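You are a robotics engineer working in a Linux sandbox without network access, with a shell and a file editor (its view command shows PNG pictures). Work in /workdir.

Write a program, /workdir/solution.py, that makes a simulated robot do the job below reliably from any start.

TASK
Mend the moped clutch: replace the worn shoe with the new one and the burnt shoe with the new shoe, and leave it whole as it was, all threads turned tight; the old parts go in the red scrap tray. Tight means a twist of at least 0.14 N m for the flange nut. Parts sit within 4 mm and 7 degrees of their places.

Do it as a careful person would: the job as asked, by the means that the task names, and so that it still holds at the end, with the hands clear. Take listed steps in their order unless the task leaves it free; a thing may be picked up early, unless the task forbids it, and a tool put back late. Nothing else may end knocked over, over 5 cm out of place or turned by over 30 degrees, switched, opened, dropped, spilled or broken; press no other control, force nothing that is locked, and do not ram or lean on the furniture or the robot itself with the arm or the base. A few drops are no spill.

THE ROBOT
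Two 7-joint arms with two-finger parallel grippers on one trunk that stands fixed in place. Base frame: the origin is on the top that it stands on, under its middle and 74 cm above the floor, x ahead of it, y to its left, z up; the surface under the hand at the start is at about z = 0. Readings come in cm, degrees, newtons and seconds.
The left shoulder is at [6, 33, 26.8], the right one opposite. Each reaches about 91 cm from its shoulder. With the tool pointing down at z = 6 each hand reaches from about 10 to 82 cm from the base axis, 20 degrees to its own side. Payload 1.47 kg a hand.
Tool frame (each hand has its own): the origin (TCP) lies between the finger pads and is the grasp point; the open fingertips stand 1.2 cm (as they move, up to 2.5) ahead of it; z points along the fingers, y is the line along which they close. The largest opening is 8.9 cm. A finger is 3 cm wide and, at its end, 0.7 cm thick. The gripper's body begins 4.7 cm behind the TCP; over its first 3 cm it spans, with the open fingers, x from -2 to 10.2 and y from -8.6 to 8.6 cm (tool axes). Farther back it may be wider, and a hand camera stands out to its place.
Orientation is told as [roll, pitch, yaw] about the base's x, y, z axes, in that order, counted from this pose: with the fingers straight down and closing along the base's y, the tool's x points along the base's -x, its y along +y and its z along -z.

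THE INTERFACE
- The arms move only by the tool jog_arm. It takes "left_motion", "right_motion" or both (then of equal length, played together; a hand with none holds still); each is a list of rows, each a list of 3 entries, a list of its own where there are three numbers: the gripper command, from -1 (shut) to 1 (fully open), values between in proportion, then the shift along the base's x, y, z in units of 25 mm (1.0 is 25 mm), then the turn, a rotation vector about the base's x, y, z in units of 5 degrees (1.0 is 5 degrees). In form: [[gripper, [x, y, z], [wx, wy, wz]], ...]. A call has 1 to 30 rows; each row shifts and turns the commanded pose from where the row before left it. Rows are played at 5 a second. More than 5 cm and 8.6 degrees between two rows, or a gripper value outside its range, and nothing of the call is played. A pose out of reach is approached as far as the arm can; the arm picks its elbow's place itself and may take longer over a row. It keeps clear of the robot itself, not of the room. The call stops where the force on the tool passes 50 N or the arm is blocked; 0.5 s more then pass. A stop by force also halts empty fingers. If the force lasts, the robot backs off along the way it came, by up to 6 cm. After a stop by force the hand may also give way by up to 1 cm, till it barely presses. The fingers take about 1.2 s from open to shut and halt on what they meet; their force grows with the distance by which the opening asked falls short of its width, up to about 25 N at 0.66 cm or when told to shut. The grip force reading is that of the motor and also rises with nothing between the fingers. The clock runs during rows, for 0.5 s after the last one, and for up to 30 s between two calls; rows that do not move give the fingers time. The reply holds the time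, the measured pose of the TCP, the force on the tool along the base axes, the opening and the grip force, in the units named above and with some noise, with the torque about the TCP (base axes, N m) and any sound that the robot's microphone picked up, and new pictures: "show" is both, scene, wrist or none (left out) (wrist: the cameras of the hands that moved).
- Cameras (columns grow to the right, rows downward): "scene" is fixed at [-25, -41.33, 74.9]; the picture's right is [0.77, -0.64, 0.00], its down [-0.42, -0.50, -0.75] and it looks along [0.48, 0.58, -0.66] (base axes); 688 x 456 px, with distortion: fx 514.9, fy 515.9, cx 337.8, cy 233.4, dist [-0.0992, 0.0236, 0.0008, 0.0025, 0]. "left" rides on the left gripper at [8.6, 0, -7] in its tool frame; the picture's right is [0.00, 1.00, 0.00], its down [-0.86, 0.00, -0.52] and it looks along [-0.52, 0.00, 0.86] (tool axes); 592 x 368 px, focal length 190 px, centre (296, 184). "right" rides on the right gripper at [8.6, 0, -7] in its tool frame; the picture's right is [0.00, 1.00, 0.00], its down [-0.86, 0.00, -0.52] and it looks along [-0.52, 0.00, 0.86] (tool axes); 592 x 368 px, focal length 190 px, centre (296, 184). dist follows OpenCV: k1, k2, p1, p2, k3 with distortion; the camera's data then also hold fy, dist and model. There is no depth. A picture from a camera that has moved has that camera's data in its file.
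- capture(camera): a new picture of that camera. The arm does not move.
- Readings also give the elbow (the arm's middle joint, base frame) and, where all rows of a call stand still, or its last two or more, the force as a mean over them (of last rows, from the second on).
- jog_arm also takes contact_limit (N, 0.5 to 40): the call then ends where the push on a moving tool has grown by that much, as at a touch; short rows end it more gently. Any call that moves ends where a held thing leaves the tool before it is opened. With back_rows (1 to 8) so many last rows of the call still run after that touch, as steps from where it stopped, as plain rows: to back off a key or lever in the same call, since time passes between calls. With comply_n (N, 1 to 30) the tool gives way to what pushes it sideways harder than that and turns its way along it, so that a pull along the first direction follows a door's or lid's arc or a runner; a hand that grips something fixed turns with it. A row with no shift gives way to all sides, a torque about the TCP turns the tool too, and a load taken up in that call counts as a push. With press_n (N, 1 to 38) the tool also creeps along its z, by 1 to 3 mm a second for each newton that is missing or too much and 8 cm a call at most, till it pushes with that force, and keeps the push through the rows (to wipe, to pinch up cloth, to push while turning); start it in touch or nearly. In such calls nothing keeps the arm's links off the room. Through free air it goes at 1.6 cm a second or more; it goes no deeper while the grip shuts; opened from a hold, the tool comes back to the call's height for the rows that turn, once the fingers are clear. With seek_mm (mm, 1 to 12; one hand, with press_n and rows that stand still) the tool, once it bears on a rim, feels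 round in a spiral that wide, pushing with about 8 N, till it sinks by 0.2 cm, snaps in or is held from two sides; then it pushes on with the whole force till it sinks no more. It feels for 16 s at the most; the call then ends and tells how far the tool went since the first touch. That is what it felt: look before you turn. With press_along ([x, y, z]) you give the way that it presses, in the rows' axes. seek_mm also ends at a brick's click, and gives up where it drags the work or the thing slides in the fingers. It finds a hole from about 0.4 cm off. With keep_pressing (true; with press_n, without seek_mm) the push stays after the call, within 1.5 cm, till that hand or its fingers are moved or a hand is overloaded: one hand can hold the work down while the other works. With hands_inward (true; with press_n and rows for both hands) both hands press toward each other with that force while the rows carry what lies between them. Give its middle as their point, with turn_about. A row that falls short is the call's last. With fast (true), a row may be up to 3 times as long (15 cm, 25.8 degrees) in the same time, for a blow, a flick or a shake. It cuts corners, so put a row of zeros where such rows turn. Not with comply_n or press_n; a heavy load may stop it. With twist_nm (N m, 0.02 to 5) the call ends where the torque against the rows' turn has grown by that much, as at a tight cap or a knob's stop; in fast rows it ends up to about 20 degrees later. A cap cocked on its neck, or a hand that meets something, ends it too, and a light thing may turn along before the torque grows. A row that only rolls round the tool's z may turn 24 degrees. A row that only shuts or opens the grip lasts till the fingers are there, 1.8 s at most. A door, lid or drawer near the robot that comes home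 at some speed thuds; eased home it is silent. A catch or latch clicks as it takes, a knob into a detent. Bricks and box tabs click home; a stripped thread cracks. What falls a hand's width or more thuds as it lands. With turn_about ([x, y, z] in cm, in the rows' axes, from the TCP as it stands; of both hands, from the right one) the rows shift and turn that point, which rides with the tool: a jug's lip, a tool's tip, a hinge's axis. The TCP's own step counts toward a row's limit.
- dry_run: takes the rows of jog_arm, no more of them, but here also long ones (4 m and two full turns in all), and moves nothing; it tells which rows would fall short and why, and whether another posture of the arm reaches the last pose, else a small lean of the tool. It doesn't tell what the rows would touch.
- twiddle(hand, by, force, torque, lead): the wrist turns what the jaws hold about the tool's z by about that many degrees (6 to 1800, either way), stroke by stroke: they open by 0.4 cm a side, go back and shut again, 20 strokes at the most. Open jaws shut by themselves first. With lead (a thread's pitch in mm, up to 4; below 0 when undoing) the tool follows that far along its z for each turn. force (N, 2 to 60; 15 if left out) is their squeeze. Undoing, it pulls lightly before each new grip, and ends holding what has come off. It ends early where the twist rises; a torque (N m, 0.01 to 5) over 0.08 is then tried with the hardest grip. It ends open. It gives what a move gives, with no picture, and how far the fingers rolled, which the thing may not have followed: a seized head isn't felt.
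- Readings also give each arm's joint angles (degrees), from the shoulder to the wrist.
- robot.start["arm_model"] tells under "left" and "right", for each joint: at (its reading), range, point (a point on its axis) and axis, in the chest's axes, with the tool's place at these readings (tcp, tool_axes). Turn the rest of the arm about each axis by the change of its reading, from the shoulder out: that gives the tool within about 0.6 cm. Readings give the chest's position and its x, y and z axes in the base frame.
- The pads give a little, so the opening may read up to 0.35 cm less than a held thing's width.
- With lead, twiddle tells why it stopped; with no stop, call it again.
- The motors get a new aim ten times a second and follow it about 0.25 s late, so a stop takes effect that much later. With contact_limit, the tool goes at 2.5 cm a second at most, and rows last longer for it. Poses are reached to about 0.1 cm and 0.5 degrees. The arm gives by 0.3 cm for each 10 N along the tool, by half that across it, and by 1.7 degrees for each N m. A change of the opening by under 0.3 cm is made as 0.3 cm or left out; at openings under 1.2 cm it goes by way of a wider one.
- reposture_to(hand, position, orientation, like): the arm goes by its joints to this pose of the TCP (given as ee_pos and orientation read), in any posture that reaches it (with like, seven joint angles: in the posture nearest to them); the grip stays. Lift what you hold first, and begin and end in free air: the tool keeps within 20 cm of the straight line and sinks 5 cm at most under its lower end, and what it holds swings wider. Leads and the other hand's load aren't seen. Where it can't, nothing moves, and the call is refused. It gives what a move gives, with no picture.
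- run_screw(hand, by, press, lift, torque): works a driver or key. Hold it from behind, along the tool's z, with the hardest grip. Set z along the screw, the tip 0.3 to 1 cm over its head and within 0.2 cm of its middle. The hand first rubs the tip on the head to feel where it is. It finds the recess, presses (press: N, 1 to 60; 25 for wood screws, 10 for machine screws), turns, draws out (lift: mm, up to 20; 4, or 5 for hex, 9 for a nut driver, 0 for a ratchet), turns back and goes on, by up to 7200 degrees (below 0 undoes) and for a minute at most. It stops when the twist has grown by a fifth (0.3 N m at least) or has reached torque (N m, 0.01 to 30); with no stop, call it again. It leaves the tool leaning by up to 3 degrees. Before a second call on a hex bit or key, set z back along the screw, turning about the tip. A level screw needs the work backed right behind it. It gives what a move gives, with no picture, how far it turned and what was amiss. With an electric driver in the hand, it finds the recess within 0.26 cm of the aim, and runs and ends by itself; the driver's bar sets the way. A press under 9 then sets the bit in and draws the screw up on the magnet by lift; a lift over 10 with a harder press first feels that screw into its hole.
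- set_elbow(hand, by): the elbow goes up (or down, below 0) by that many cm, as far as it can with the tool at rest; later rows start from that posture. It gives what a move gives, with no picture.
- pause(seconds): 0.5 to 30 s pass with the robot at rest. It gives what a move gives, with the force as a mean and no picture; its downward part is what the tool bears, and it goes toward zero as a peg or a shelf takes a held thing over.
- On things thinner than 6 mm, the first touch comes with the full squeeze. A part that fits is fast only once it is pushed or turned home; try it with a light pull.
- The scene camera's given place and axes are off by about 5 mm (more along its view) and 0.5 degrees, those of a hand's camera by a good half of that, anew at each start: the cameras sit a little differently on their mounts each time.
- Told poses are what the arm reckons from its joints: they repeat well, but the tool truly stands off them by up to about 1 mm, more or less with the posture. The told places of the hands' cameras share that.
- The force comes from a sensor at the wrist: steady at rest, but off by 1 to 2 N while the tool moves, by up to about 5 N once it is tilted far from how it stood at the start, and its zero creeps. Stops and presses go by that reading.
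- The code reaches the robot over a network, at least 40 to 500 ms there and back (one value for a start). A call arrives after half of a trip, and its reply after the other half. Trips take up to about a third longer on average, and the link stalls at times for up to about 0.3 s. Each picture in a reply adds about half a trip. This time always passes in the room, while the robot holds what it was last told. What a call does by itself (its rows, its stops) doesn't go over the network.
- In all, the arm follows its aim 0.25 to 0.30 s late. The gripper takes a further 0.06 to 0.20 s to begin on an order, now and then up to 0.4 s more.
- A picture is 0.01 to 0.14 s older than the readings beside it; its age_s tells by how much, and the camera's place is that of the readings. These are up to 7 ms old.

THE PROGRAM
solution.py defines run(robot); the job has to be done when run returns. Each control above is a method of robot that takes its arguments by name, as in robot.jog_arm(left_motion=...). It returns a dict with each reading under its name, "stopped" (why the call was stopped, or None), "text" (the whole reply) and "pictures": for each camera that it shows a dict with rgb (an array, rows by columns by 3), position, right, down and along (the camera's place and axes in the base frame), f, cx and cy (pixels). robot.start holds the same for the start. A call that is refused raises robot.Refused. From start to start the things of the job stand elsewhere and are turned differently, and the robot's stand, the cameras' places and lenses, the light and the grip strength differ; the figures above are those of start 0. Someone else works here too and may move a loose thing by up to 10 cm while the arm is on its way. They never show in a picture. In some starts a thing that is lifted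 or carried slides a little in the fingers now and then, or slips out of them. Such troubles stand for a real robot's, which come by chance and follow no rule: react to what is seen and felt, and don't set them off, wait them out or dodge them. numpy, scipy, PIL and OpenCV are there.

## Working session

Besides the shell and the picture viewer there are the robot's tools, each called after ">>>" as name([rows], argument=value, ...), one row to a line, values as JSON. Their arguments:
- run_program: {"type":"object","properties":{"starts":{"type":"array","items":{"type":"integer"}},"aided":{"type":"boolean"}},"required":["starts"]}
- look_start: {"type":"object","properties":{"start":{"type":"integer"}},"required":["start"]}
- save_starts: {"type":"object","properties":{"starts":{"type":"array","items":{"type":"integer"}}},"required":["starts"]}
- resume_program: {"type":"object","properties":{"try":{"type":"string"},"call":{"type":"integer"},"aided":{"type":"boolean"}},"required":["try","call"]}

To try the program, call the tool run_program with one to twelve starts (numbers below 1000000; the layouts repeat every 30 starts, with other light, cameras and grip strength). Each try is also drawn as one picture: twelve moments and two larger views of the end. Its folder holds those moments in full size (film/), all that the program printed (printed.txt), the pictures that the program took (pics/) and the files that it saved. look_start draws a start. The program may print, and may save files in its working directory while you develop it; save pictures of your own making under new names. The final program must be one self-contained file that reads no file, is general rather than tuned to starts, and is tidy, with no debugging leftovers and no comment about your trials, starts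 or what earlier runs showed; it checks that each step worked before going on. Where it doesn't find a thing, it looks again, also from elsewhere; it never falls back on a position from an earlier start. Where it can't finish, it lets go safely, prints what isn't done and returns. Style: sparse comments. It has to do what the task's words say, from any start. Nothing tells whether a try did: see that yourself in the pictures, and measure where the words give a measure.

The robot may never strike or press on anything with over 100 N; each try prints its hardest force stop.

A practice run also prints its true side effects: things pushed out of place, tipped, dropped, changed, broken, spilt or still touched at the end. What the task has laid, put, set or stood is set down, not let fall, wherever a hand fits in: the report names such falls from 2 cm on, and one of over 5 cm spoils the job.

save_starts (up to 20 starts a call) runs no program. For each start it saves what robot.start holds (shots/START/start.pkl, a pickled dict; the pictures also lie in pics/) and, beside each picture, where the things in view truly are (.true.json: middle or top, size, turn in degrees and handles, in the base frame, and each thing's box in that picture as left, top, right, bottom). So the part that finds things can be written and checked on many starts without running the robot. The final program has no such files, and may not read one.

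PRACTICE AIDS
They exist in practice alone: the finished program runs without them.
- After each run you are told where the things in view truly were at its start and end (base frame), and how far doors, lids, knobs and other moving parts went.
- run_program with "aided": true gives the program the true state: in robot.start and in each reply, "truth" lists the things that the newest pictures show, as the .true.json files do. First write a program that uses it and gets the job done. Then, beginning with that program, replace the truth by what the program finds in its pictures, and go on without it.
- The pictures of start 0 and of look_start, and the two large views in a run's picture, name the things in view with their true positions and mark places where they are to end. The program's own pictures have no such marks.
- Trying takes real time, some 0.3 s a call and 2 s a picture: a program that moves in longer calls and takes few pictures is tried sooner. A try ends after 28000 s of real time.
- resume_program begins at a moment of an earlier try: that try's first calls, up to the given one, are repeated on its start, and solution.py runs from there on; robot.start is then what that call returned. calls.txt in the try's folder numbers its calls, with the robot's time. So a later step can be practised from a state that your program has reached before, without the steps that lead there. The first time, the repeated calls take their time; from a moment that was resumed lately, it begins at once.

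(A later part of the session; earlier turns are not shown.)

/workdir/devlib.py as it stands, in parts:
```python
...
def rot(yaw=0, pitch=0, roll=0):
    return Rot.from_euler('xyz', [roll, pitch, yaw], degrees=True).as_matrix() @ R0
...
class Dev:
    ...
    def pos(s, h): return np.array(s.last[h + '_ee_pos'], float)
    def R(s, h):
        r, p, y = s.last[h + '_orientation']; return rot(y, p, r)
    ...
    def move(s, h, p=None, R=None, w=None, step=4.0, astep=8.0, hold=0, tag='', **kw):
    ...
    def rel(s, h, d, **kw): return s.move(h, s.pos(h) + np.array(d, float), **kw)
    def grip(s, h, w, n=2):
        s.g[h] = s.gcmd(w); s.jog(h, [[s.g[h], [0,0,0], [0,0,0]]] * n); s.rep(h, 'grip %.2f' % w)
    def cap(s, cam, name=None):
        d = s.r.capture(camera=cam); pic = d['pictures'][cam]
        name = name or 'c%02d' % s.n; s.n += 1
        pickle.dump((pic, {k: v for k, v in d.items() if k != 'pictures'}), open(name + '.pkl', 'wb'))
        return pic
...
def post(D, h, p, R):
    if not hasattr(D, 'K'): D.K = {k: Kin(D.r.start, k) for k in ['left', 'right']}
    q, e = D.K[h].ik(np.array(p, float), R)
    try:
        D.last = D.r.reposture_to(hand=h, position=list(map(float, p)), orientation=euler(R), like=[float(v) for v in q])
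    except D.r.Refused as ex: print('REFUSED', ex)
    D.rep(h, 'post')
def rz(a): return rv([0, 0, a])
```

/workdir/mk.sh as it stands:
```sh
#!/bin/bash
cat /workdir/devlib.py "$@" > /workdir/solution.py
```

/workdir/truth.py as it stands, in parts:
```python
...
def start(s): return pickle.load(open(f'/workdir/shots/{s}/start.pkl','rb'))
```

View /workdir/v/m.png

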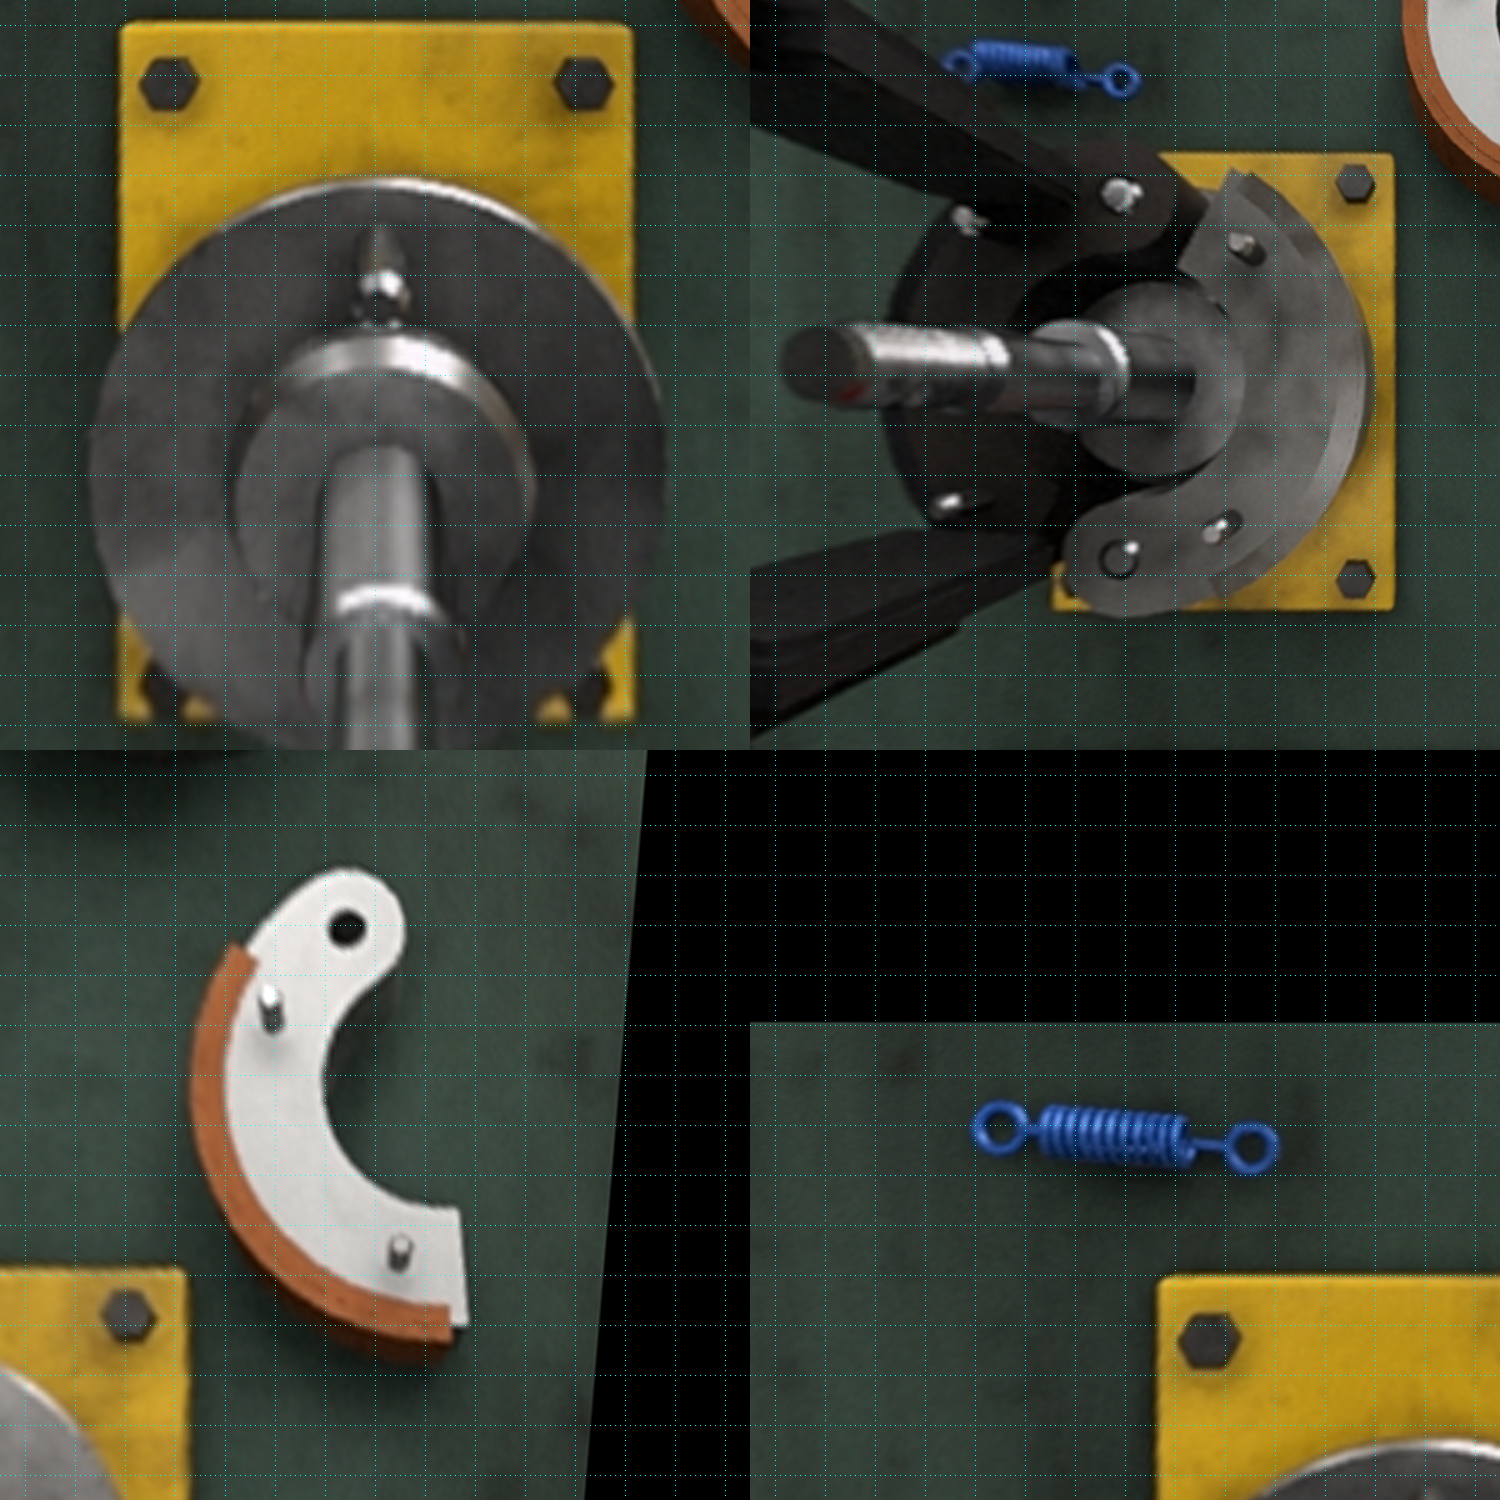

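```bash
cd /workdir && cat > e12.py <<'E'

import builtins
LOG = open('log.txt', 'w')
def print(*a): builtins.print(*a, file=LOG, flush=True)
def run(robot):
    D = Dev(robot); h = 'left'
    post(D, 'right', [38, -38, 36], rot(180))
    post(D, h, [30, 15, 25], rot(150))
    T = robot.capture(camera='scene')['truth'] + robot.start['truth']
    S = [t for t in T if t['name'] == 'new shoe']
    S.sort(key=lambda t: -np.hypot(t['centre'][0] - 6, t['centre'][1] - 33))
    t = S[0]
    def look():
        d = robot.capture(camera=h)
        c = [t for t in d['truth'] if t['name'] == 'new shoe']
        return min(c, key=lambda t: np.linalg.norm(np.array(t['centre']) - D.pos(h))) if c else None
    def state(tag):
        t = look()
        if not t: print('S', tag, 'not seen'); return
        print('S', tag, D.last['t'], (D.R(h).T @ (np.array(t['centre']) - D.pos(h))).round(2), round((t['yaw'] - D.last['left_orientation'][2]) % 360, 1), t['tilt'], D.last['left_width'], t['centre'], D.last['stopped'])
    for k in range(5):
        for rep in range(2):
            a = t['yaw']
            O = np.array([*t['centre'][:2], 0]) - rz(a) @ [0.2, 1.9, 0]
            g = O + rz(a + 75) @ [3.85, 0, 0]
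            yaw = a + 75 + 90
            if -130 < (yaw + 180) % 360 - 180 < 10 or abs((yaw % 360) - 180) < 40: yaw += 180
            if k == 0 and rep == 0: post(D, h, [g[0], g[1], 12], rot(yaw))
            else: D.move(h, [g[0], g[1], 7], rot(yaw), w=4.6, hold=2)
            t = look() or t
            print('S look', t['centre'], t['yaw'], t['tilt'])
        if t['tilt'] > 10: break
        D.move(h, [g[0], g[1], 2.75], rot(yaw), step=0.4, contact_limit=8)
        D.grip(h, 0, 3)
        state('grip')
        if D.last['left_width'] < 1:
            D.grip(h, 4.6); D.rel(h, [0, 0, 5]); t = look() or t; continue
        for p, tag in [([g[0], g[1], 14], 'up'), ([g[0] + (4 if g[0] < 25 else -4), g[1] - 15, 15], 'side'), ([g[0], g[1], 14], 'back'), ([g[0], g[1], 3.8], 'down')]:
            D.move(h, p, rot(yaw)); state(tag)
            if D.last['stopped']:
                print('S text', D.last['text']); D.grip(h, 4.6); state('after'); D.cap(h, 'drop%d' % k); break
        else:
            D.move(h, [g[0], g[1], 2], step=0.2, contact_limit=3)
            D.grip(h, 4.6); D.move(h, [g[0], g[1], 8])
        t = look() or t
E
./mk.sh e12.py
```

```text
(no output)
```

>>> run_program(starts=[1,2,3,4,6,8,9,12], aided=true)

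```text
start 1: the program ran to its end; ended at 121 s after 98 calls; force stops 0; side effects: none; picture: runs/015_start1/film.png
truly, at the start (base frame, cm): new shoe middle [38.5, 12.4, 1.4], turned 123.0 degrees; new shoe middle [11.7, 16.3, 1.4], turned 147.0 degrees; blue shoe spring middle [29.7, 5.7, 5.9], turned 175.0 degrees; blue shoe spring middle [29.3, 0.3, 5.9], turned 175.0 degrees; clutch bell middle [29.5, 3.0, 6.1], turned -90.0 degrees; flange nut middle [29.5, 3.0, 9.3], turned -90.0 degrees; worn shoe middle [31.4, 2.8, 4.9], turned -90.0 degrees; burnt shoe middle [27.6, 3.2, 4.9], turned 90.0 degrees; red scrap tray top [30.5, -16.5, 0.4], turned -90.0 degrees; clutch leaflet middle [56.0, 11.1, 13.3], turned -92.0 degrees; red plug cap middle [41.4, 43.8, 3.4], turned -90.0 degrees; long head nut middle [36.0, 40.6, 2.1], turned -90.0 degrees; thick washer middle [30.8, 40.6, 2.1], turned -90.0 degrees; long head nut middle [36.0, 45.0, 2.1], turned -90.0 degrees; red scrap tray middle [30.5, -16.5, 1.3], turned -90.0 degrees; thick washer middle [30.8, 45.0, 2.1], turned -90.0 degrees
truly, at the end (base frame, cm): new shoe middle [37.2, 11.6, 1.7], turned 121.0 degrees; new shoe middle [11.7, 16.3, 1.4], turned 147.0 degrees; blue shoe spring middle [29.7, 5.7, 5.9], turned 175.0 degrees; blue shoe spring middle [29.3, 0.3, 5.9], turned 175.0 degrees; clutch bell middle [29.5, 3.0, 6.1], turned -90.0 degrees; flange nut middle [29.5, 3.0, 9.3], turned -90.0 degrees; worn shoe middle [31.4, 2.8, 4.9], turned -90.0 degrees; burnt shoe middle [27.6, 3.2, 4.9], turned 90.0 degrees; red scrap tray top [30.5, -16.5, 0.4], turned -90.0 degrees; clutch leaflet middle [56.0, 11.1, 13.3], turned -92.0 degrees; long head nut middle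 [36.0, 40.6, 2.1], turned -90.0 degrees; red scrap tray middle [30.5, -16.5, 1.3], turned -90.0 degrees; thick washer middle [30.8, 40.6, 2.1], turned -90.0 degrees; hollow dowel middle [25.6, 40.6, 1.6], turned -90.0 degrees; red plug cap middle [41.4, 43.8, 3.4], turned -90.0 degrees; long head nut middle [36.0, 45.0, 2.1], turned -90.0 degrees

start 2: the program ran to its end; ended at 115 s after 98 calls; force stops 0; side effects: none; picture: runs/015_start2/film.png
truly, at the start (base frame, cm): new shoe middle [30.5, 12.8, 1.4], turned -3.0 degrees; new shoe middle [32.7, -0.1, 1.4], turned 47.0 degrees; blue shoe spring middle [19.7, 5.7, 5.9], turned 175.0 degrees; clutch bell middle [19.5, 3.0, 6.1], turned -90.0 degrees; flange nut middle [19.5, 3.0, 9.3], turned -90.0 degrees; worn shoe middle [21.4, 2.8, 4.9], turned -90.0 degrees; burnt shoe middle [17.6, 3.2, 4.9], turned 90.0 degrees; red scrap tray top [20.5, -16.5, 0.4], turned -90.0 degrees; clutch leaflet middle [51.1, 3.1, 13.3], turned -93.0 degrees; red plug cap middle [31.4, 43.8, 3.4], turned -90.0 degrees; red scrap tray middle [20.5, -16.5, 1.3], turned -90.0 degrees; long head nut middle [26.0, 40.6, 2.1], turned -90.0 degrees; long head nut middle [26.0, 45.0, 2.1], turned -90.0 degrees; new spark plug middle [31.4, 51.6, 4.7], turned -90.0 degrees; long head nut middle [26.0, 49.4, 2.1], turned -90.0 degrees; wooden peg board middle [23.8, 47.2, 1.2], turned -90.0 degrees
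truly, at the end (base frame, cm): new shoe middle [30.5, 12.8, 1.4], turned -3.0 degrees; new shoe middle [32.1, 0.9, 1.4], turned 43.0 degrees; blue shoe spring middle [19.7, 5.7, 5.9], turned 175.0 degrees; clutch bell middle [19.5, 3.0, 6.1], turned -90.0 degrees; flange nut middle [19.5, 3.0, 9.3], turned -90.0 degrees; worn shoe middle [21.4, 2.8, 4.9], turned -90.0 degrees; burnt shoe middle [17.6, 3.2, 4.9], turned 90.0 degrees; red scrap tray top [20.5, -16.5, 0.4], turned -90.0 degrees; clutch leaflet middle [51.1, 3.1, 13.3], turned -93.0 degrees; red scrap tray middle [20.5, -16.5, 1.3], turned -90.0 degrees; long head nut middle [26.0, 40.6, 2.1], turned -90.0 degrees; red plug cap middle [31.4, 43.8, 3.4], turned -90.0 degrees

start 3: the program ran to its end; ended at 110 s after 98 calls; force stops 0; side effects: none; picture: runs/015_start3/film.png
truly, at the start (base frame, cm): new shoe middle [15.5, 18.9, 1.4], turned 130.0 degrees; new shoe middle [28.3, 6.7, 1.4], turned -69.0 degrees; blue shoe spring middle [14.7, 5.7, 5.9], turned 175.0 degrees; clutch bell middle [14.5, 3.0, 6.1], turned -90.0 degrees; flange nut middle [14.5, 3.0, 9.3], turned -90.0 degrees; worn shoe middle [16.4, 2.8, 4.9], turned -90.0 degrees; burnt shoe middle [12.6, 3.2, 4.9], turned 90.0 degrees; red scrap tray top [15.5, -16.5, 0.4], turned -90.0 degrees; clutch leaflet middle [47.4, 5.4, 13.3], turned -89.0 degrees; red scrap tray middle [15.5, -16.5, 1.3], turned -90.0 degrees; red plug cap middle [26.4, 43.8, 3.4], turned -90.0 degrees; long head nut middle [21.0, 40.6, 2.1], turned -90.0 degrees; thick washer middle [15.8, 40.6, 2.1], turned -90.0 degrees; long head nut middle [21.0, 45.0, 2.1], turned -90.0 degrees
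truly, at the end (base frame, cm): new shoe middle [15.5, 18.9, 1.4], turned 130.0 degrees; new shoe middle [29.5, 6.8, 1.4], turned -70.0 degrees; blue shoe spring middle [14.7, 5.7, 5.9], turned 175.0 degrees; clutch bell middle [14.5, 3.0, 6.1], turned -90.0 degrees; flange nut middle [14.5, 3.0, 9.3], turned -90.0 degrees; worn shoe middle [16.4, 2.8, 4.9], turned -90.0 degrees; burnt shoe middle [12.6, 3.2, 4.9], turned 90.0 degrees; red scrap tray top [15.5, -16.5, 0.4], turned -90.0 degrees; clutch leaflet middle [47.4, 5.4, 13.3], turned -89.0 degrees; red scrap tray middle [15.5, -16.5, 1.3], turned -90.0 degrees; long head nut middle [21.0, 40.6, 2.1], turned -90.0 degrees; red plug cap middle [26.4, 43.8, 3.4], turned -90.0 degrees; thick washer middle [15.8, 40.6, 2.1], turned -90.0 degrees; long head nut middle [21.0, 45.0, 2.1], turned -90.0 degrees; hollow dowel middle [10.6, 40.6, 1.6], turned -90.0 degrees; thick washer middle [15.8, 45.0, 2.1], turned -90.0 degrees

start 4: the program ran to its end; ended at 109 s after 98 calls; force stops 0; side effects: none; picture: runs/015_start4/film.png
truly, at the start (base frame, cm): new shoe middle [34.9, 8.2, 1.4], turned -37.0 degrees; new shoe middle [16.3, 25.6, 1.4], turned -87.0 degrees; blue shoe spring middle [24.7, 10.7, 5.9], turned 175.0 degrees; blue shoe spring middle [24.3, 5.3, 5.9], turned 175.0 degrees; clutch bell middle [24.5, 8.0, 6.1], turned -90.0 degrees; flange nut middle [24.5, 8.0, 9.3], turned -90.0 degrees; worn shoe middle [26.4, 7.8, 4.9], turned -90.0 degrees; burnt shoe middle [22.5, 8.2, 4.9], turned 90.0 degrees; red scrap tray top [25.5, -11.5, 0.4], turned -90.0 degrees; clutch leaflet middle [55.4, -1.2, 13.3], turned -89.0 degrees; red scrap tray middle [25.5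, -11.5, 1.3], turned -90.0 degrees; red plug cap middle [36.4, 48.8, 3.4], turned -90.0 degrees; long head nut middle [31.0, 45.6, 2.1], turned -90.0 degrees; thick washer middle [25.8, 45.6, 2.1], turned -90.0 degrees; long head nut middle [31.0, 50.0, 2.1], turned -90.0 degrees; hollow dowel middle [20.6, 45.6, 1.6], turned -90.0 degrees
truly, at the end (base frame, cm): new shoe middle [36.2, 9.1, 1.4], turned -42.0 degrees; new shoe middle [16.3, 25.6, 1.4], turned -87.0 degrees; blue shoe spring middle [24.7, 10.7, 5.9], turned 175.0 degrees; blue shoe spring middle [24.3, 5.3, 5.9], turned 175.0 degrees; clutch bell middle [24.5, 8.0, 6.1], turned -90.0 degrees; flange nut middle [24.5, 8.0, 9.3], turned -90.0 degrees; worn shoe middle [26.4, 7.8, 4.9], turned -90.0 degrees; burnt shoe middle [22.5, 8.2, 4.9], turned 90.0 degrees; red scrap tray top [25.5, -11.5, 0.4], turned -90.0 degrees; clutch leaflet middle [55.4, -1.2, 13.3], turned -89.0 degrees; red scrap tray middle [25.5, -11.5, 1.3], turned -90.0 degrees; long head nut middle [31.0, 45.6, 2.1], turned -90.0 degrees; thick washer middle [25.8, 45.6, 2.1], turned -90.0 degrees; red plug cap middle [36.4, 48.8, 3.4], turned -90.0 degrees; hollow dowel middle [20.6, 45.6, 1.6], turned -90.0 degrees; long head nut middle [31.0, 50.0, 2.1], turned -90.0 degrees

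start 6: the program ran to its end; ended at 99 s after 98 calls; force stops 0; side effects: none; picture: runs/015_start6/film.png
truly, at the start (base frame, cm): new shoe middle [20.1, 23.4, 1.4], turned -142.0 degrees; new shoe middle [39.6, 22.6, 1.4], turned -158.0 degrees; blue shoe spring middle [29.7, 10.7, 5.9], turned 175.0 degrees; blue shoe spring middle [29.3, 5.3, 5.9], turned 175.0 degrees; clutch bell middle [29.5, 8.0, 6.1], turned -90.0 degrees; flange nut middle [29.5, 8.0, 9.3], turned -90.0 degrees; worn shoe middle [31.4, 7.8, 4.9], turned -90.0 degrees; burnt shoe middle [27.5, 8.2, 4.9], turned 90.0 degrees; red scrap tray top [30.5, -11.5, 0.4], turned -90.0 degrees; clutch leaflet middle [58.1, 1.8, 13.3], turned -90.0 degrees; red scrap tray middle [30.5, -11.5, 1.3], turned -90.0 degrees; long head nut middle [36.0, 45.6, 2.1], turned -90.0 degrees; thick washer middle [30.8, 45.6, 2.1], turned -90.0 degrees; red plug cap middle [41.4, 48.8, 3.4], turned -90.0 degrees; hollow dowel middle [25.6, 45.6, 1.6], turned -90.0 degrees; long head nut middle [36.0, 50.0, 2.1], turned -90.0 degrees
truly, at the end (base frame, cm): new shoe middle [20.1, 23.4, 1.4], turned -142.0 degrees; new shoe middle [40.0, 21.0, 1.4], turned -158.0 degrees; blue shoe spring middle [29.3, 5.3, 5.9], turned 175.0 degrees; clutch bell middle [29.5, 8.0, 6.1], turned -90.0 degrees; flange nut middle [29.5, 8.0, 9.3], turned -90.0 degrees; worn shoe middle [31.4, 7.8, 4.9], turned -90.0 degrees; burnt shoe middle [27.5, 8.2, 4.9], turned 90.0 degrees; red scrap tray top [30.5, -11.5, 0.4], turned -90.0 degrees; clutch leaflet middle [58.1, 1.8, 13.3], turned -90.0 degrees; long head nut middle [36.0, 45.6, 2.1], turned -90.0 degrees; thick washer middle [30.8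, 45.6, 2.1], turned -90.0 degrees; red plug cap middle [41.4, 48.8, 3.4], turned -90.0 degrees; hollow dowel middle [25.6, 45.6, 1.6], turned -90.0 degrees; long head nut middle [36.0, 50.0, 2.1], turned -90.0 degrees; thick washer middle [30.8, 50.0, 2.1], turned -90.0 degrees; red scrap tray middle [30.5, -11.5, 1.3], turned -90.0 degrees

start 8: the program ran to its end; ended at 129 s after 98 calls; force stops 0; side effects: none; picture: runs/015_start8/film.png
truly, at the start (base frame, cm): new shoe middle [13.1, 16.8, 1.4], turned -123.0 degrees; new shoe middle [29.5, 15.7, 1.4], turned -57.0 degrees; blue shoe spring middle [29.7, -4.3, 5.9], turned 175.0 degrees; clutch bell middle [29.5, -7.0, 6.1], turned -90.0 degrees; flange nut middle [29.5, -7.0, 9.3], turned -90.0 degrees; worn shoe middle [31.4, -7.2, 4.9], turned -90.0 degrees; burnt shoe middle [27.6, -6.8, 4.9], turned 90.0 degrees; red scrap tray top [30.5, -26.5, 0.4], turned -90.0 degrees; red plug cap middle [41.4, 33.8, 3.4], turned -90.0 degrees; long head nut middle [36.0, 30.6, 2.1], turned -90.0 degrees; clutch leaflet middle [60.9, -8.3, 13.3], turned -88.0 degrees; thick washer middle [30.8, 30.6, 2.1], turned -90.0 degrees; red scrap tray middle [30.5, -26.5, 1.3], turned -90.0 degrees; long head nut middle [36.0, 35.0, 2.1], turned -90.0 degrees; thick washer middle [30.8, 35.0, 2.1], turned -90.0 degrees; hollow dowel middle [25.6, 30.6, 1.6], turned -90.0 degrees
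truly, at the end (base frame, cm): new shoe middle [13.1, 16.8, 1.4], turned -123.0 degrees; new shoe middle [30.9, 16.4, 1.4], turned -62.0 degrees; blue shoe spring middle [29.3, -9.7, 5.9], turned 175.0 degrees; clutch bell middle [29.5, -7.0, 6.1], turned -90.0 degrees; flange nut middle [29.5, -7.0, 9.3], turned -90.0 degrees; worn shoe middle [31.4, -7.2, 4.9], turned -90.0 degrees; burnt shoe middle [27.6, -6.8, 4.9], turned 90.0 degrees; red scrap tray top [30.5, -26.5, 0.4], turned -90.0 degrees; thick washer middle [30.8, 30.6, 2.1], turned -90.0 degrees; hollow dowel middle [25.6, 30.6, 1.6], turned -90.0 degrees; thick washer middle [30.8, 35.0, 2.1], turned -90.0 degrees; long head nut middle [36.0, 35.0, 2.1], turned -90.0 degrees; red plug cap middle [41.4, 33.8, 3.4], turned -90.0 degrees; hollow dowel middle [25.6, 35.0, 1.6], turned -90.0 degrees; wooden peg board middle [33.8, 37.2, 1.2], turned -90.0 degrees; thick washer middle [30.8, 39.4, 2.1], turned -90.0 degrees

start 9: the program ran to its end; ended at 125 s after 98 calls; force stops 0; side effects: none; picture: runs/015_start9/film.png
truly, at the start (base frame, cm): new shoe middle [38.4, 9.4, 1.4], turned 171.0 degrees; new shoe middle [9.8, 17.0, 1.4], turned -138.0 degrees; blue shoe spring middle [24.7, 10.7, 5.9], turned 175.0 degrees; blue shoe spring middle [24.3, 5.3, 5.9], turned 175.0 degrees; clutch bell middle [24.5, 8.0, 6.1], turned -90.0 degrees; flange nut middle [24.5, 8.0, 9.3], turned -90.0 degrees; worn shoe middle [26.4, 7.8, 4.9], turned -90.0 degrees; burnt shoe middle [22.5, 8.2, 4.9], turned 90.0 degrees; red scrap tray top [25.5, -11.5, 0.4], turned -90.0 degrees; clutch leaflet middle [56.1, -0.6, 13.3], turned -94.0 degrees; long head nut middle [31.0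, 45.6, 2.1], turned -90.0 degrees; red plug cap middle [36.4, 48.8, 3.4], turned -90.0 degrees; thick washer middle [25.8, 45.6, 2.1], turned -90.0 degrees; long head nut middle [31.0, 50.0, 2.1], turned -90.0 degrees; hollow dowel middle [20.6, 45.6, 1.6], turned -90.0 degrees; thick washer middle [25.8, 50.0, 2.1], turned -90.0 degrees
truly, at the end (base frame, cm): new shoe middle [37.5, 7.5, 1.4], turned 166.0 degrees; new shoe middle [9.8, 17.0, 1.4], turned -138.0 degrees; blue shoe spring middle [24.7, 10.7, 5.9], turned 175.0 degrees; blue shoe spring middle [24.3, 5.3, 5.9], turned 175.0 degrees; clutch bell middle [24.5, 8.0, 6.1], turned -90.0 degrees; flange nut middle [24.5, 8.0, 9.3], turned -90.0 degrees; worn shoe middle [26.4, 7.8, 4.9], turned -90.0 degrees; burnt shoe middle [22.5, 8.2, 4.9], turned 90.0 degrees; red scrap tray top [25.5, -11.5, 0.4], turned -90.0 degrees; clutch leaflet middle [56.1, -0.6, 13.3], turned -94.0 degrees; red scrap tray middle [25.5, -11.5, 1.3], turned -90.0 degrees; long head nut middle [31.0, 45.6, 2.1], turned -90.0 degrees; thick washer middle [25.8, 45.6, 2.1], turned -90.0 degrees; red plug cap middle [36.4, 48.8, 3.4], turned -90.0 degrees; hollow dowel middle [20.6, 45.6, 1.6], turned -90.0 degrees; long head nut middle [31.0, 50.0, 2.1], turned -90.0 degrees

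start 12: the program ran to its end; ended at 100 s after 98 calls; force stops 0; side effects: none; picture: runs/015_start12/film.png
truly, at the start (base frame, cm): new shoe middle [15.1, 19.5, 1.4], turned -56.0 degrees; new shoe middle [37.9, 1.8, 1.4], turned 130.0 degrees; blue shoe spring middle [24.7, 0.7, 5.9], turned 175.0 degrees; blue shoe spring middle [24.3, -4.7, 5.9], turned 175.0 degrees; clutch bell middle [24.5, -2.0, 6.1], turned -90.0 degrees; flange nut middle [24.5, -2.0, 9.3], turned -90.0 degrees; worn shoe middle [26.4, -2.2, 4.9], turned -90.0 degrees; burnt shoe middle [22.6, -1.8, 4.9], turned 90.0 degrees; red scrap tray top [25.5, -21.5, 0.4], turned -90.0 degrees; clutch leaflet middle [55.9, -2.9, 13.3], turned -89.0 degrees; red scrap tray middle [25.5, -21.5, 1.3], turned -90.0 degrees; long head nut middle [31.0, 35.6, 2.1], turned -90.0 degrees; red plug cap middle [36.4, 38.8, 3.4], turned -90.0 degrees; thick washer middle [25.8, 35.6, 2.1], turned -90.0 degrees; long head nut middle [31.0, 40.0, 2.1], turned -90.0 degrees; hollow dowel middle [20.6, 35.6, 1.6], turned -90.0 degrees
truly, at the end (base frame, cm): new shoe middle [15.1, 19.5, 1.4], turned -56.0 degrees; new shoe middle [36.6, 0.9, 1.4], turned 126.0 degrees; blue shoe spring middle [24.7, 0.7, 5.9], turned 175.0 degrees; blue shoe spring middle [24.3, -4.7, 5.9], turned 175.0 degrees; clutch bell middle [24.5, -2.0, 6.1], turned -90.0 degrees; flange nut middle [24.5, -2.0, 9.3], turned -90.0 degrees; worn shoe middle [26.4, -2.2, 4.9], turned -90.0 degrees; burnt shoe middle [22.6, -1.8, 4.9], turned 90.0 degrees; red scrap tray top [25.5, -21.5, 0.4], turned -90.0 degrees; clutch leaflet middle [55.9, -2.9, 13.3], turned -89.0 degrees; red scrap tray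 middle [25.5, -21.5, 1.3], turned -90.0 degrees; long head nut middle [31.0, 35.6, 2.1], turned -90.0 degrees; thick washer middle [25.8, 35.6, 2.1], turned -90.0 degrees; red plug cap middle [36.4, 38.8, 3.4], turned -90.0 degrees; long head nut middle [31.0, 40.0, 2.1], turned -90.0 degrees; thick washer middle [25.8, 40.0, 2.1], turned -90.0 degrees
```

```bash
cd /workdir && for s in 1 2 3 4 6 8 9 12; do echo "== $s"; grep '^S' runs/015_start$s/log.txt | grep -v look | awk '{printf "%s %s %s %s %s %s %s %s %s | ", $2,$4,$5,$6,$7,$8,$9,$10,$11; if ($2=="down"||$2=="after") print ""}' | sed 's/\[[0-9]*\.[0-9],//g; s/ [0-9]*\.[0-9], */ /g; s/[0-9]*\.[0-9]\] |/|/g' | cut -c1-260; done
```

```text
== 1
grip [ 0.22 -1.63 1.81] 13.9 0 3.0  | up [ 0.32 -1.61 1.88] 14.0 1 3.0  | side [ 0.26 -1.67 1.85] 14.0 1 3.0  | back [ 0.32 -1.65 1.86] 13.9 1 3.0  | down [ 0.21 -1.67 1.85] 13.9 0 3.0  | 
grip [ 0.27 -1.7 1.94] 14.5 0 3.0  | up [ 0.28 -1.71 1.93] 13.9 0 3.0  | side [ 0.26 -1.67 1.93] 13.8 1 3.0  | back [ 0.29 -1.68 1.98] 13.8 0 3.0  | down [ 0.26 -1.58 2.04] 14.3 0 3.0  | 
grip [ 0.28 -1.61 1.89] 13.4 0 3.0  | up [ 0.26 -1.65 1.92] 13.9 0 3.0  | side [ 0.26 -1.69 1.99] 13.9 1 3.0  | back [ 0.3 -1.55 1.95] 14.0 0 3.0  | down [ 0.26 -1.58 1.87] 14.1 0 3.0  | 
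grip [ 0.27 -1.67 1.91] 14.1 0 3.0  | up [ 0.24 -1.61 1.95] 14.0 1 3.0  | side [ 0.19 -1.65 1.93] 14.1 0 3.0  | back [ 0.31 -1.65 1.96] 14.0 0 3.0  | down [ 0.22 -1.59 1.88] 14.0 0 3.0  | 
grip [ 0.27 -1.65 1.92] 13.8 0 3.0  | up [ 0.42 -1.62 2.53] 17.1 0 2.97  | side [ 0.36 -1.69 2.55] 17.0 0 2.97  | back [ 0.45 -1.62 2.54] 17.0 0 2.97  | down [ 0.45 -1.62 2.44] 17.0 4 3.0  | 
== 2
grip [ 0.28 -1.65 1.36] 12.9 0 3.01  | up [ 0.3 -1.66 1.39] 13.0 0 3.01  | side [ 0.25 -1.62 1.4 ] 13.0 0 3.01 | back [ 0.27 -1.68 1.37] 13.1 0 3.01  | down [ 0.22 -1.65 1.4 ] 13.0 0 3.01 | 
grip [ 0.3 -1.67 1.43] 15.1 0 3.01  | up [ 0.38 -1.68 1.48] 15.0 1 3.01  | side [ 0.29 -1.7 1.35] 14.1 1 3.01  | back [ 0.38 -1.67 1.41] 14.1 0 3.01  | down [ 0.29 -1.67 1.38] 14.8 0 3.01  | 
grip [ 0.32 -1.71 1.38] 14.8 0 3.01  | up [ 0.39 -1.69 1.42] 14.2 0 3.01  | side [ 0.33 -1.6 1.44] 14.9 0 3.01  | back [ 0.35 -1.67 1.37] 14.9 0 3.01  | down [ 0.32 -1.66 1.42] 14.9 0 3.01  | 
grip [ 0.26 -1.66 1.47] 13.9 0 3.01  | up [ 0.28 -1.68 1.49] 14.0 1 3.01  | side [ 0.35 -1.62 1.44] 14.0 0 3.01  | back [ 0.29 -1.67 1.54] 14.0 1 3.01  | down [ 0.36 -1.64 1.5 ] 14.0 0 3.01 | 
grip [ 0.33 -1.6 1.38] 14.0 0 3.01  | up [ 0.23 -1.75 1.28] 14.0 1 3.01  | side [ 0.32 -1.65 1.33] 14.0 0 3.01  | back [ 0.37 -1.67 1.4 ] 14.0 0 3.01 | down [ 0.33 -1.63 1.42] 14.1 0 3.01  | 
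== 3
grip [-0.22 1.76 1.4 ] 193.0 0 3.0  | up [-0.23 1.73 1.4 ] 192.6 0 3.0  | side [-0.26 1.79 1.38] 193.0 0 3.0  -8.3, | back [-0.28 1.69 1.44] 193.1 0 3.0  | down [-0.27 1.79 1.5 ] 193.0 1 3.0  | 
grip [-0.3 1.76 1.3 ] 195.2 0 3.0  | up [-0.42 1.68 1.35] 194.8 0 3.0  | side [-0.4 1.67 1.32] 195.1 1 3.0  -8.2, | back [-0.35 1.78 1.29] 195.1 0 3.0  | down [-0.42 1.76 1.37] 195.1 0 3.0  | 
grip [-0.34 1.77 1.45] 195.1 0 3.0  | up [-0.34 1.75 1.44] 195.1 0 3.0  | side [-0.33 1.72 1.46] 195.1 0 3.0  -8.2, | back [-0.32 1.7 1.49] 194.9 0 3.0  | down [-0.3 1.7 1.45] 194.9 0 3.0  | 
grip [-0.37 1.77 1.32] 195.8 0 3.0  | up [-0.38 1.77 1.34] 196.3 0 3.0  | side [-0.37 1.75 1.68] 196.7 0 2.97  -8.2, | back [-0.48 1.77 1.71] 197.0 0 2.97  | down [-0.4 1.7 1.63] 197.0 0 2.97  | 
grip [-0.3 1.76 1.3 ] 193.9 0 3.0  | up [-0.29 1.75 1.3 ] 193.9 0 3.0  | side [-0.37 1.76 1.3 ] 194.2 0 3.0  | back [-0.29 1.82 1.32] 194.8 0 3.0  | down [-0.3 1.8 1.29] 194.2 0 3.0  | 
== 4
grip [-0.31 1.69 1.43] 195.2 0 2.99  | up [-0.32 1.67 1.43] 195.2 0 2.99  | side [-0.3 1.67 1.47] 195.1 0 2.99  -6.6, | back [-0.33 1.64 1.44] 194.7 0 2.99  | down [-0.32 1.59 1.37] 195.1 0 2.99  | 
grip [-0.38 1.65 1.25] 194.7 0 2.99  | up [-0.24 1.61 1.22] 194.4 0 2.99  | side [-0.29 1.68 1.24] 194.6 0 2.99  -6.5, | back [-0.24 1.66 1.21] 194.1 0 2.99  | down [-0.33 1.64 1.3 ] 194.2 0 2.99  | 
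grip [-0.31 1.61 1.41] 193.8 0 2.99  | up [-0.29 1.66 1.3 ] 193.2 0 2.99  | side [-0.31 1.62 1.4 ] 193.2 0 2.99  | back [-0.31 1.64 1.45] 193.9 0 2.99  | down [-0.24 1.64 1.42] 194.0 0 2.99  | 
grip [-0.32 1.66 1.34] 192.9 0 2.99  | up [-0.27 1.7 1.37] 193.3 0 2.99  | side [-0.32 1.67 1.34] 193.0 0 2.99  -6.0, | back [-0.27 1.64 1.37] 193.7 0 2.99  | down [-0.31 1.65 1.45] 193.2 1 2.99  | 
grip [-0.29 1.67 1.33] 194.2 0 2.99  | up [-0.22 1.7 1.35] 194.1 0 2.99  | side [-0.31 1.64 1.4 ] 193.8 0 2.99  | back [-0.29 1.67 1.29] 194.0 0 2.99  | down [-0.26 1.66 1.41] 194.1 0 2.99  | 
== 6
grip [ 0.27 -1.67 1.3 ] 15.1 0 3.0 | up [ 0.28 -1.67 1.34] 15.0 0 3.0  | side [ 0.28 -1.71 1.3 ] 14.9 0 3.0 | back [ 0.41 -1.69 1.55] 16.9 0 2.97  | down [ 0.37 -1.74 1.49] 16.9 0 2.97  | 
grip [ 0.25 -1.67 1.38] 14.7 0 3.0  | up [ 0.38 -1.71 1.34] 15.2 0 3.0  | side [ 0.33 -1.73 1.43] 14.2 0 3.0  | back [ 0.34 -1.7 1.4 ] 14.7 0 3.0 | down [ 0.23 -1.67 1.44] 14.2 0 3.0  | 
grip [ 0.25 -1.67 1.36] 14.2 0 3.0  | up [ 0.31 -1.62 1.32] 14.7 0 3.0  | side [ 0.32 -1.7 1.32] 14.1 0 3.0  | back [ 0.32 -1.7 1.39] 14.0 0 3.0  | down [ 0.28 -1.69 1.36] 14.1 0 3.0  | 
grip [ 0.29 -1.68 1.43] 16.3 0 3.0  | up [ 0.41 -1.65 1.44] 15.9 0 3.0  | side [ 0.36 -1.7 1.39] 15.9 0 3.0  | back [ 0.3 -1.71 1.41] 16.1 0 3.0  | down [ 0.35 -1.67 1.52] 16.1 0 3.0  | 
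grip [ 0.27 -1.67 1.46] 14.1 0 3.0  | up [ 0.26 -1.7 1.52] 14.1 0 3.0  | side [ 0.33 -1.66 1.51] 14.1 0 3.0  | back [ 0.28 -1.67 1.49] 14.1 0 3.0  | down [ 0.25 -1.65 1.51] 14.1 0 3.0  | 
== 8
grip [-0.32 1.66 1.33] 195.0 0 3.0  | up [-0.26 1.73 1.37] 195.0 0 3.0  | side [-0.28 1.66 1.35] 195.1 0 3.0  | back [-0.36 1.61 1.36] 195.0 0 3.0  | down [-0.37 1.7 1.37] 195.1 0 3.0  | 
grip [-0.36 1.65 1.29] 194.0 0 3.0  | up [-0.36 1.59 1.33] 194.1 1 3.0  | side [-0.34 1.67 1.34] 193.9 1 3.0  | back [-0.35 1.67 1.26] 193.9 0 3.0  | down [-0.37 1.68 1.34] 193.9 1 3.0  | 
grip [-0.31 1.63 1.39] 194.4 0 3.0  | up [-0.31 1.7 1.35] 193.9 0 3.0  | side [-0.29 1.67 1.47] 193.8 0 3.0  | back [-0.26 1.64 1.33] 193.9 0 3.0  | down [-0.38 1.68 1.45] 194.2 0 3.0  | 
grip [-0.32 1.62 1.35] 193.3 0 3.0  | up [-0.28 1.69 1.3 ] 193.3 0 3.0  | side [-0.32 1.62 1.42] 193.7 0 3.0  | back [-0.27 1.69 1.35] 192.8 0 3.0  | down [-0.26 1.74 1.37] 193.3 0 3.0  | 
grip [-0.34 1.63 1.35] 194.0 0 3.0  | up [-0.3 1.61 1.29] 194.0 1 3.0  | side [-0.35 1.67 1.31] 193.9 1 3.0  | back [-0.32 1.69 1.39] 194.0 0 3.0  | down [-0.4 1.73 1.3 ] 194.0 0 3.0  | 
== 9
grip [ 0.29 -1.53 1.34] 13.6 0 3.0  | up [ 0.32 -1.53 1.27] 14.1 1 3.0  | side [ 0.28 -1.55 1.29] 14.0 1 3.0  | back [ 0.26 -1.53 1.3 ] 14.0 1 3.0 | down [ 0.21 -1.54 1.41] 14.0 0 3.0  | 
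grip [ 0.35 -1.58 1.27] 14.0 0 3.0  | up [ 0.27 -1.54 1.32] 14.0 1 3.0  | side [ 0.21 -1.5 1.23] 13.9 1 3.0  | back [ 0.4 -1.52 1.26] 14.0 1 3.0  | down [ 0.36 -1.55 1.29] 14.0 0 3.0  | 
grip [ 0.28 -1.55 1.43] 14.0 0 3.0  | up [ 0.36 -1.59 1.48] 13.9 1 3.0  | side [ 0.22 -1.54 1.49] 14.3 0 3.0  | back [ 0.34 -1.52 1.48] 14.2 0 3.0  | down [ 0.28 -1.59 1.47] 13.8 0 3.0  | 
grip [ 0.28 -1.52 1.36] 14.1 0 3.0  | up [ 0.32 -1.5 1.36] 14.0 0 3.0  | side [ 0.29 -1.54 1.41] 13.9 0 3.0  | back [ 0.33 -1.47 1.48] 13.9 0 3.0  | down [ 0.25 -1.58 1.44] 13.9 0 3.0  | 
grip [ 0.31 -1.61 1.39] 15.1 0 3.0  | up [ 0.34 -1.6 1.34] 15.0 0 3.0  | side [ 0.25 -1.5 1.4 ] 14.8 0 3.0 | back [ 0.35 -1.59 1.38] 14.8 0 3.0  | down [ 0.42 -1.55 1.45] 14.1 0 3.0  | 
== 12
grip [ 0.32 -1.6 1.37] 12.9 0 3.0  | up [ 0.35 -1.63 1.35] 12.9 0 3.0  | side [ 0.27 -1.68 1.38] 12.8 0 3.0  | back [ 0.29 -1.6 1.38] 13.3 0 3.0  | down [ 0.21 -1.67 1.43] 12.8 0 3.0  | 
grip [ 0.34 -1.68 1.38] 13.9 0 3.0  | up [ 0.33 -1.68 1.36] 13.9 0 3.0  | side [ 0.3 -1.6 1.44] 14.2 1 3.0  | back [ 0.31 -1.65 1.39] 13.7 0 3.0  | down [ 0.31 -1.64 1.41] 14.2 0 3.0  | 
grip [ 0.28 -1.65 1.63] 13.4 0 3.0  | up [ 0.33 -1.69 1.7 ] 13.9 1 3.0 | side [ 0.28 -1.66 1.64] 13.9 1 3.0  | back [ 0.39 -1.64 1.59] 14.1 1 3.0  | down [ 0.3 -1.65 1.63] 14.1 1 3.0  | 
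grip [ 0.34 -1.61 2.05] 14.9 0 3.0  | up [ 0.33 -1.68 2.01] 14.9 0 3.0  | side [ 0.39 -1.67 2.07] 14.2 1 3.0  | back [ 0.37 -1.63 2.06] 14.2 0 3.0  | down [ 0.29 -1.68 2.07] 14.7 1 3.0  | 
grip [ 0.35 -1.65 2.03] 15.2 0 3.0  | up [ 0.45 -1.64 1.98] 14.7 0 3.0  | side [ 0.36 -1.67 2.1 ] 15.0 0 3.0 | back [ 0.3 -1.58 2.12] 15.0 0 3.0  | down [ 0.31 -1.65 2.1 ] 15.0 0 3.0 | 
```

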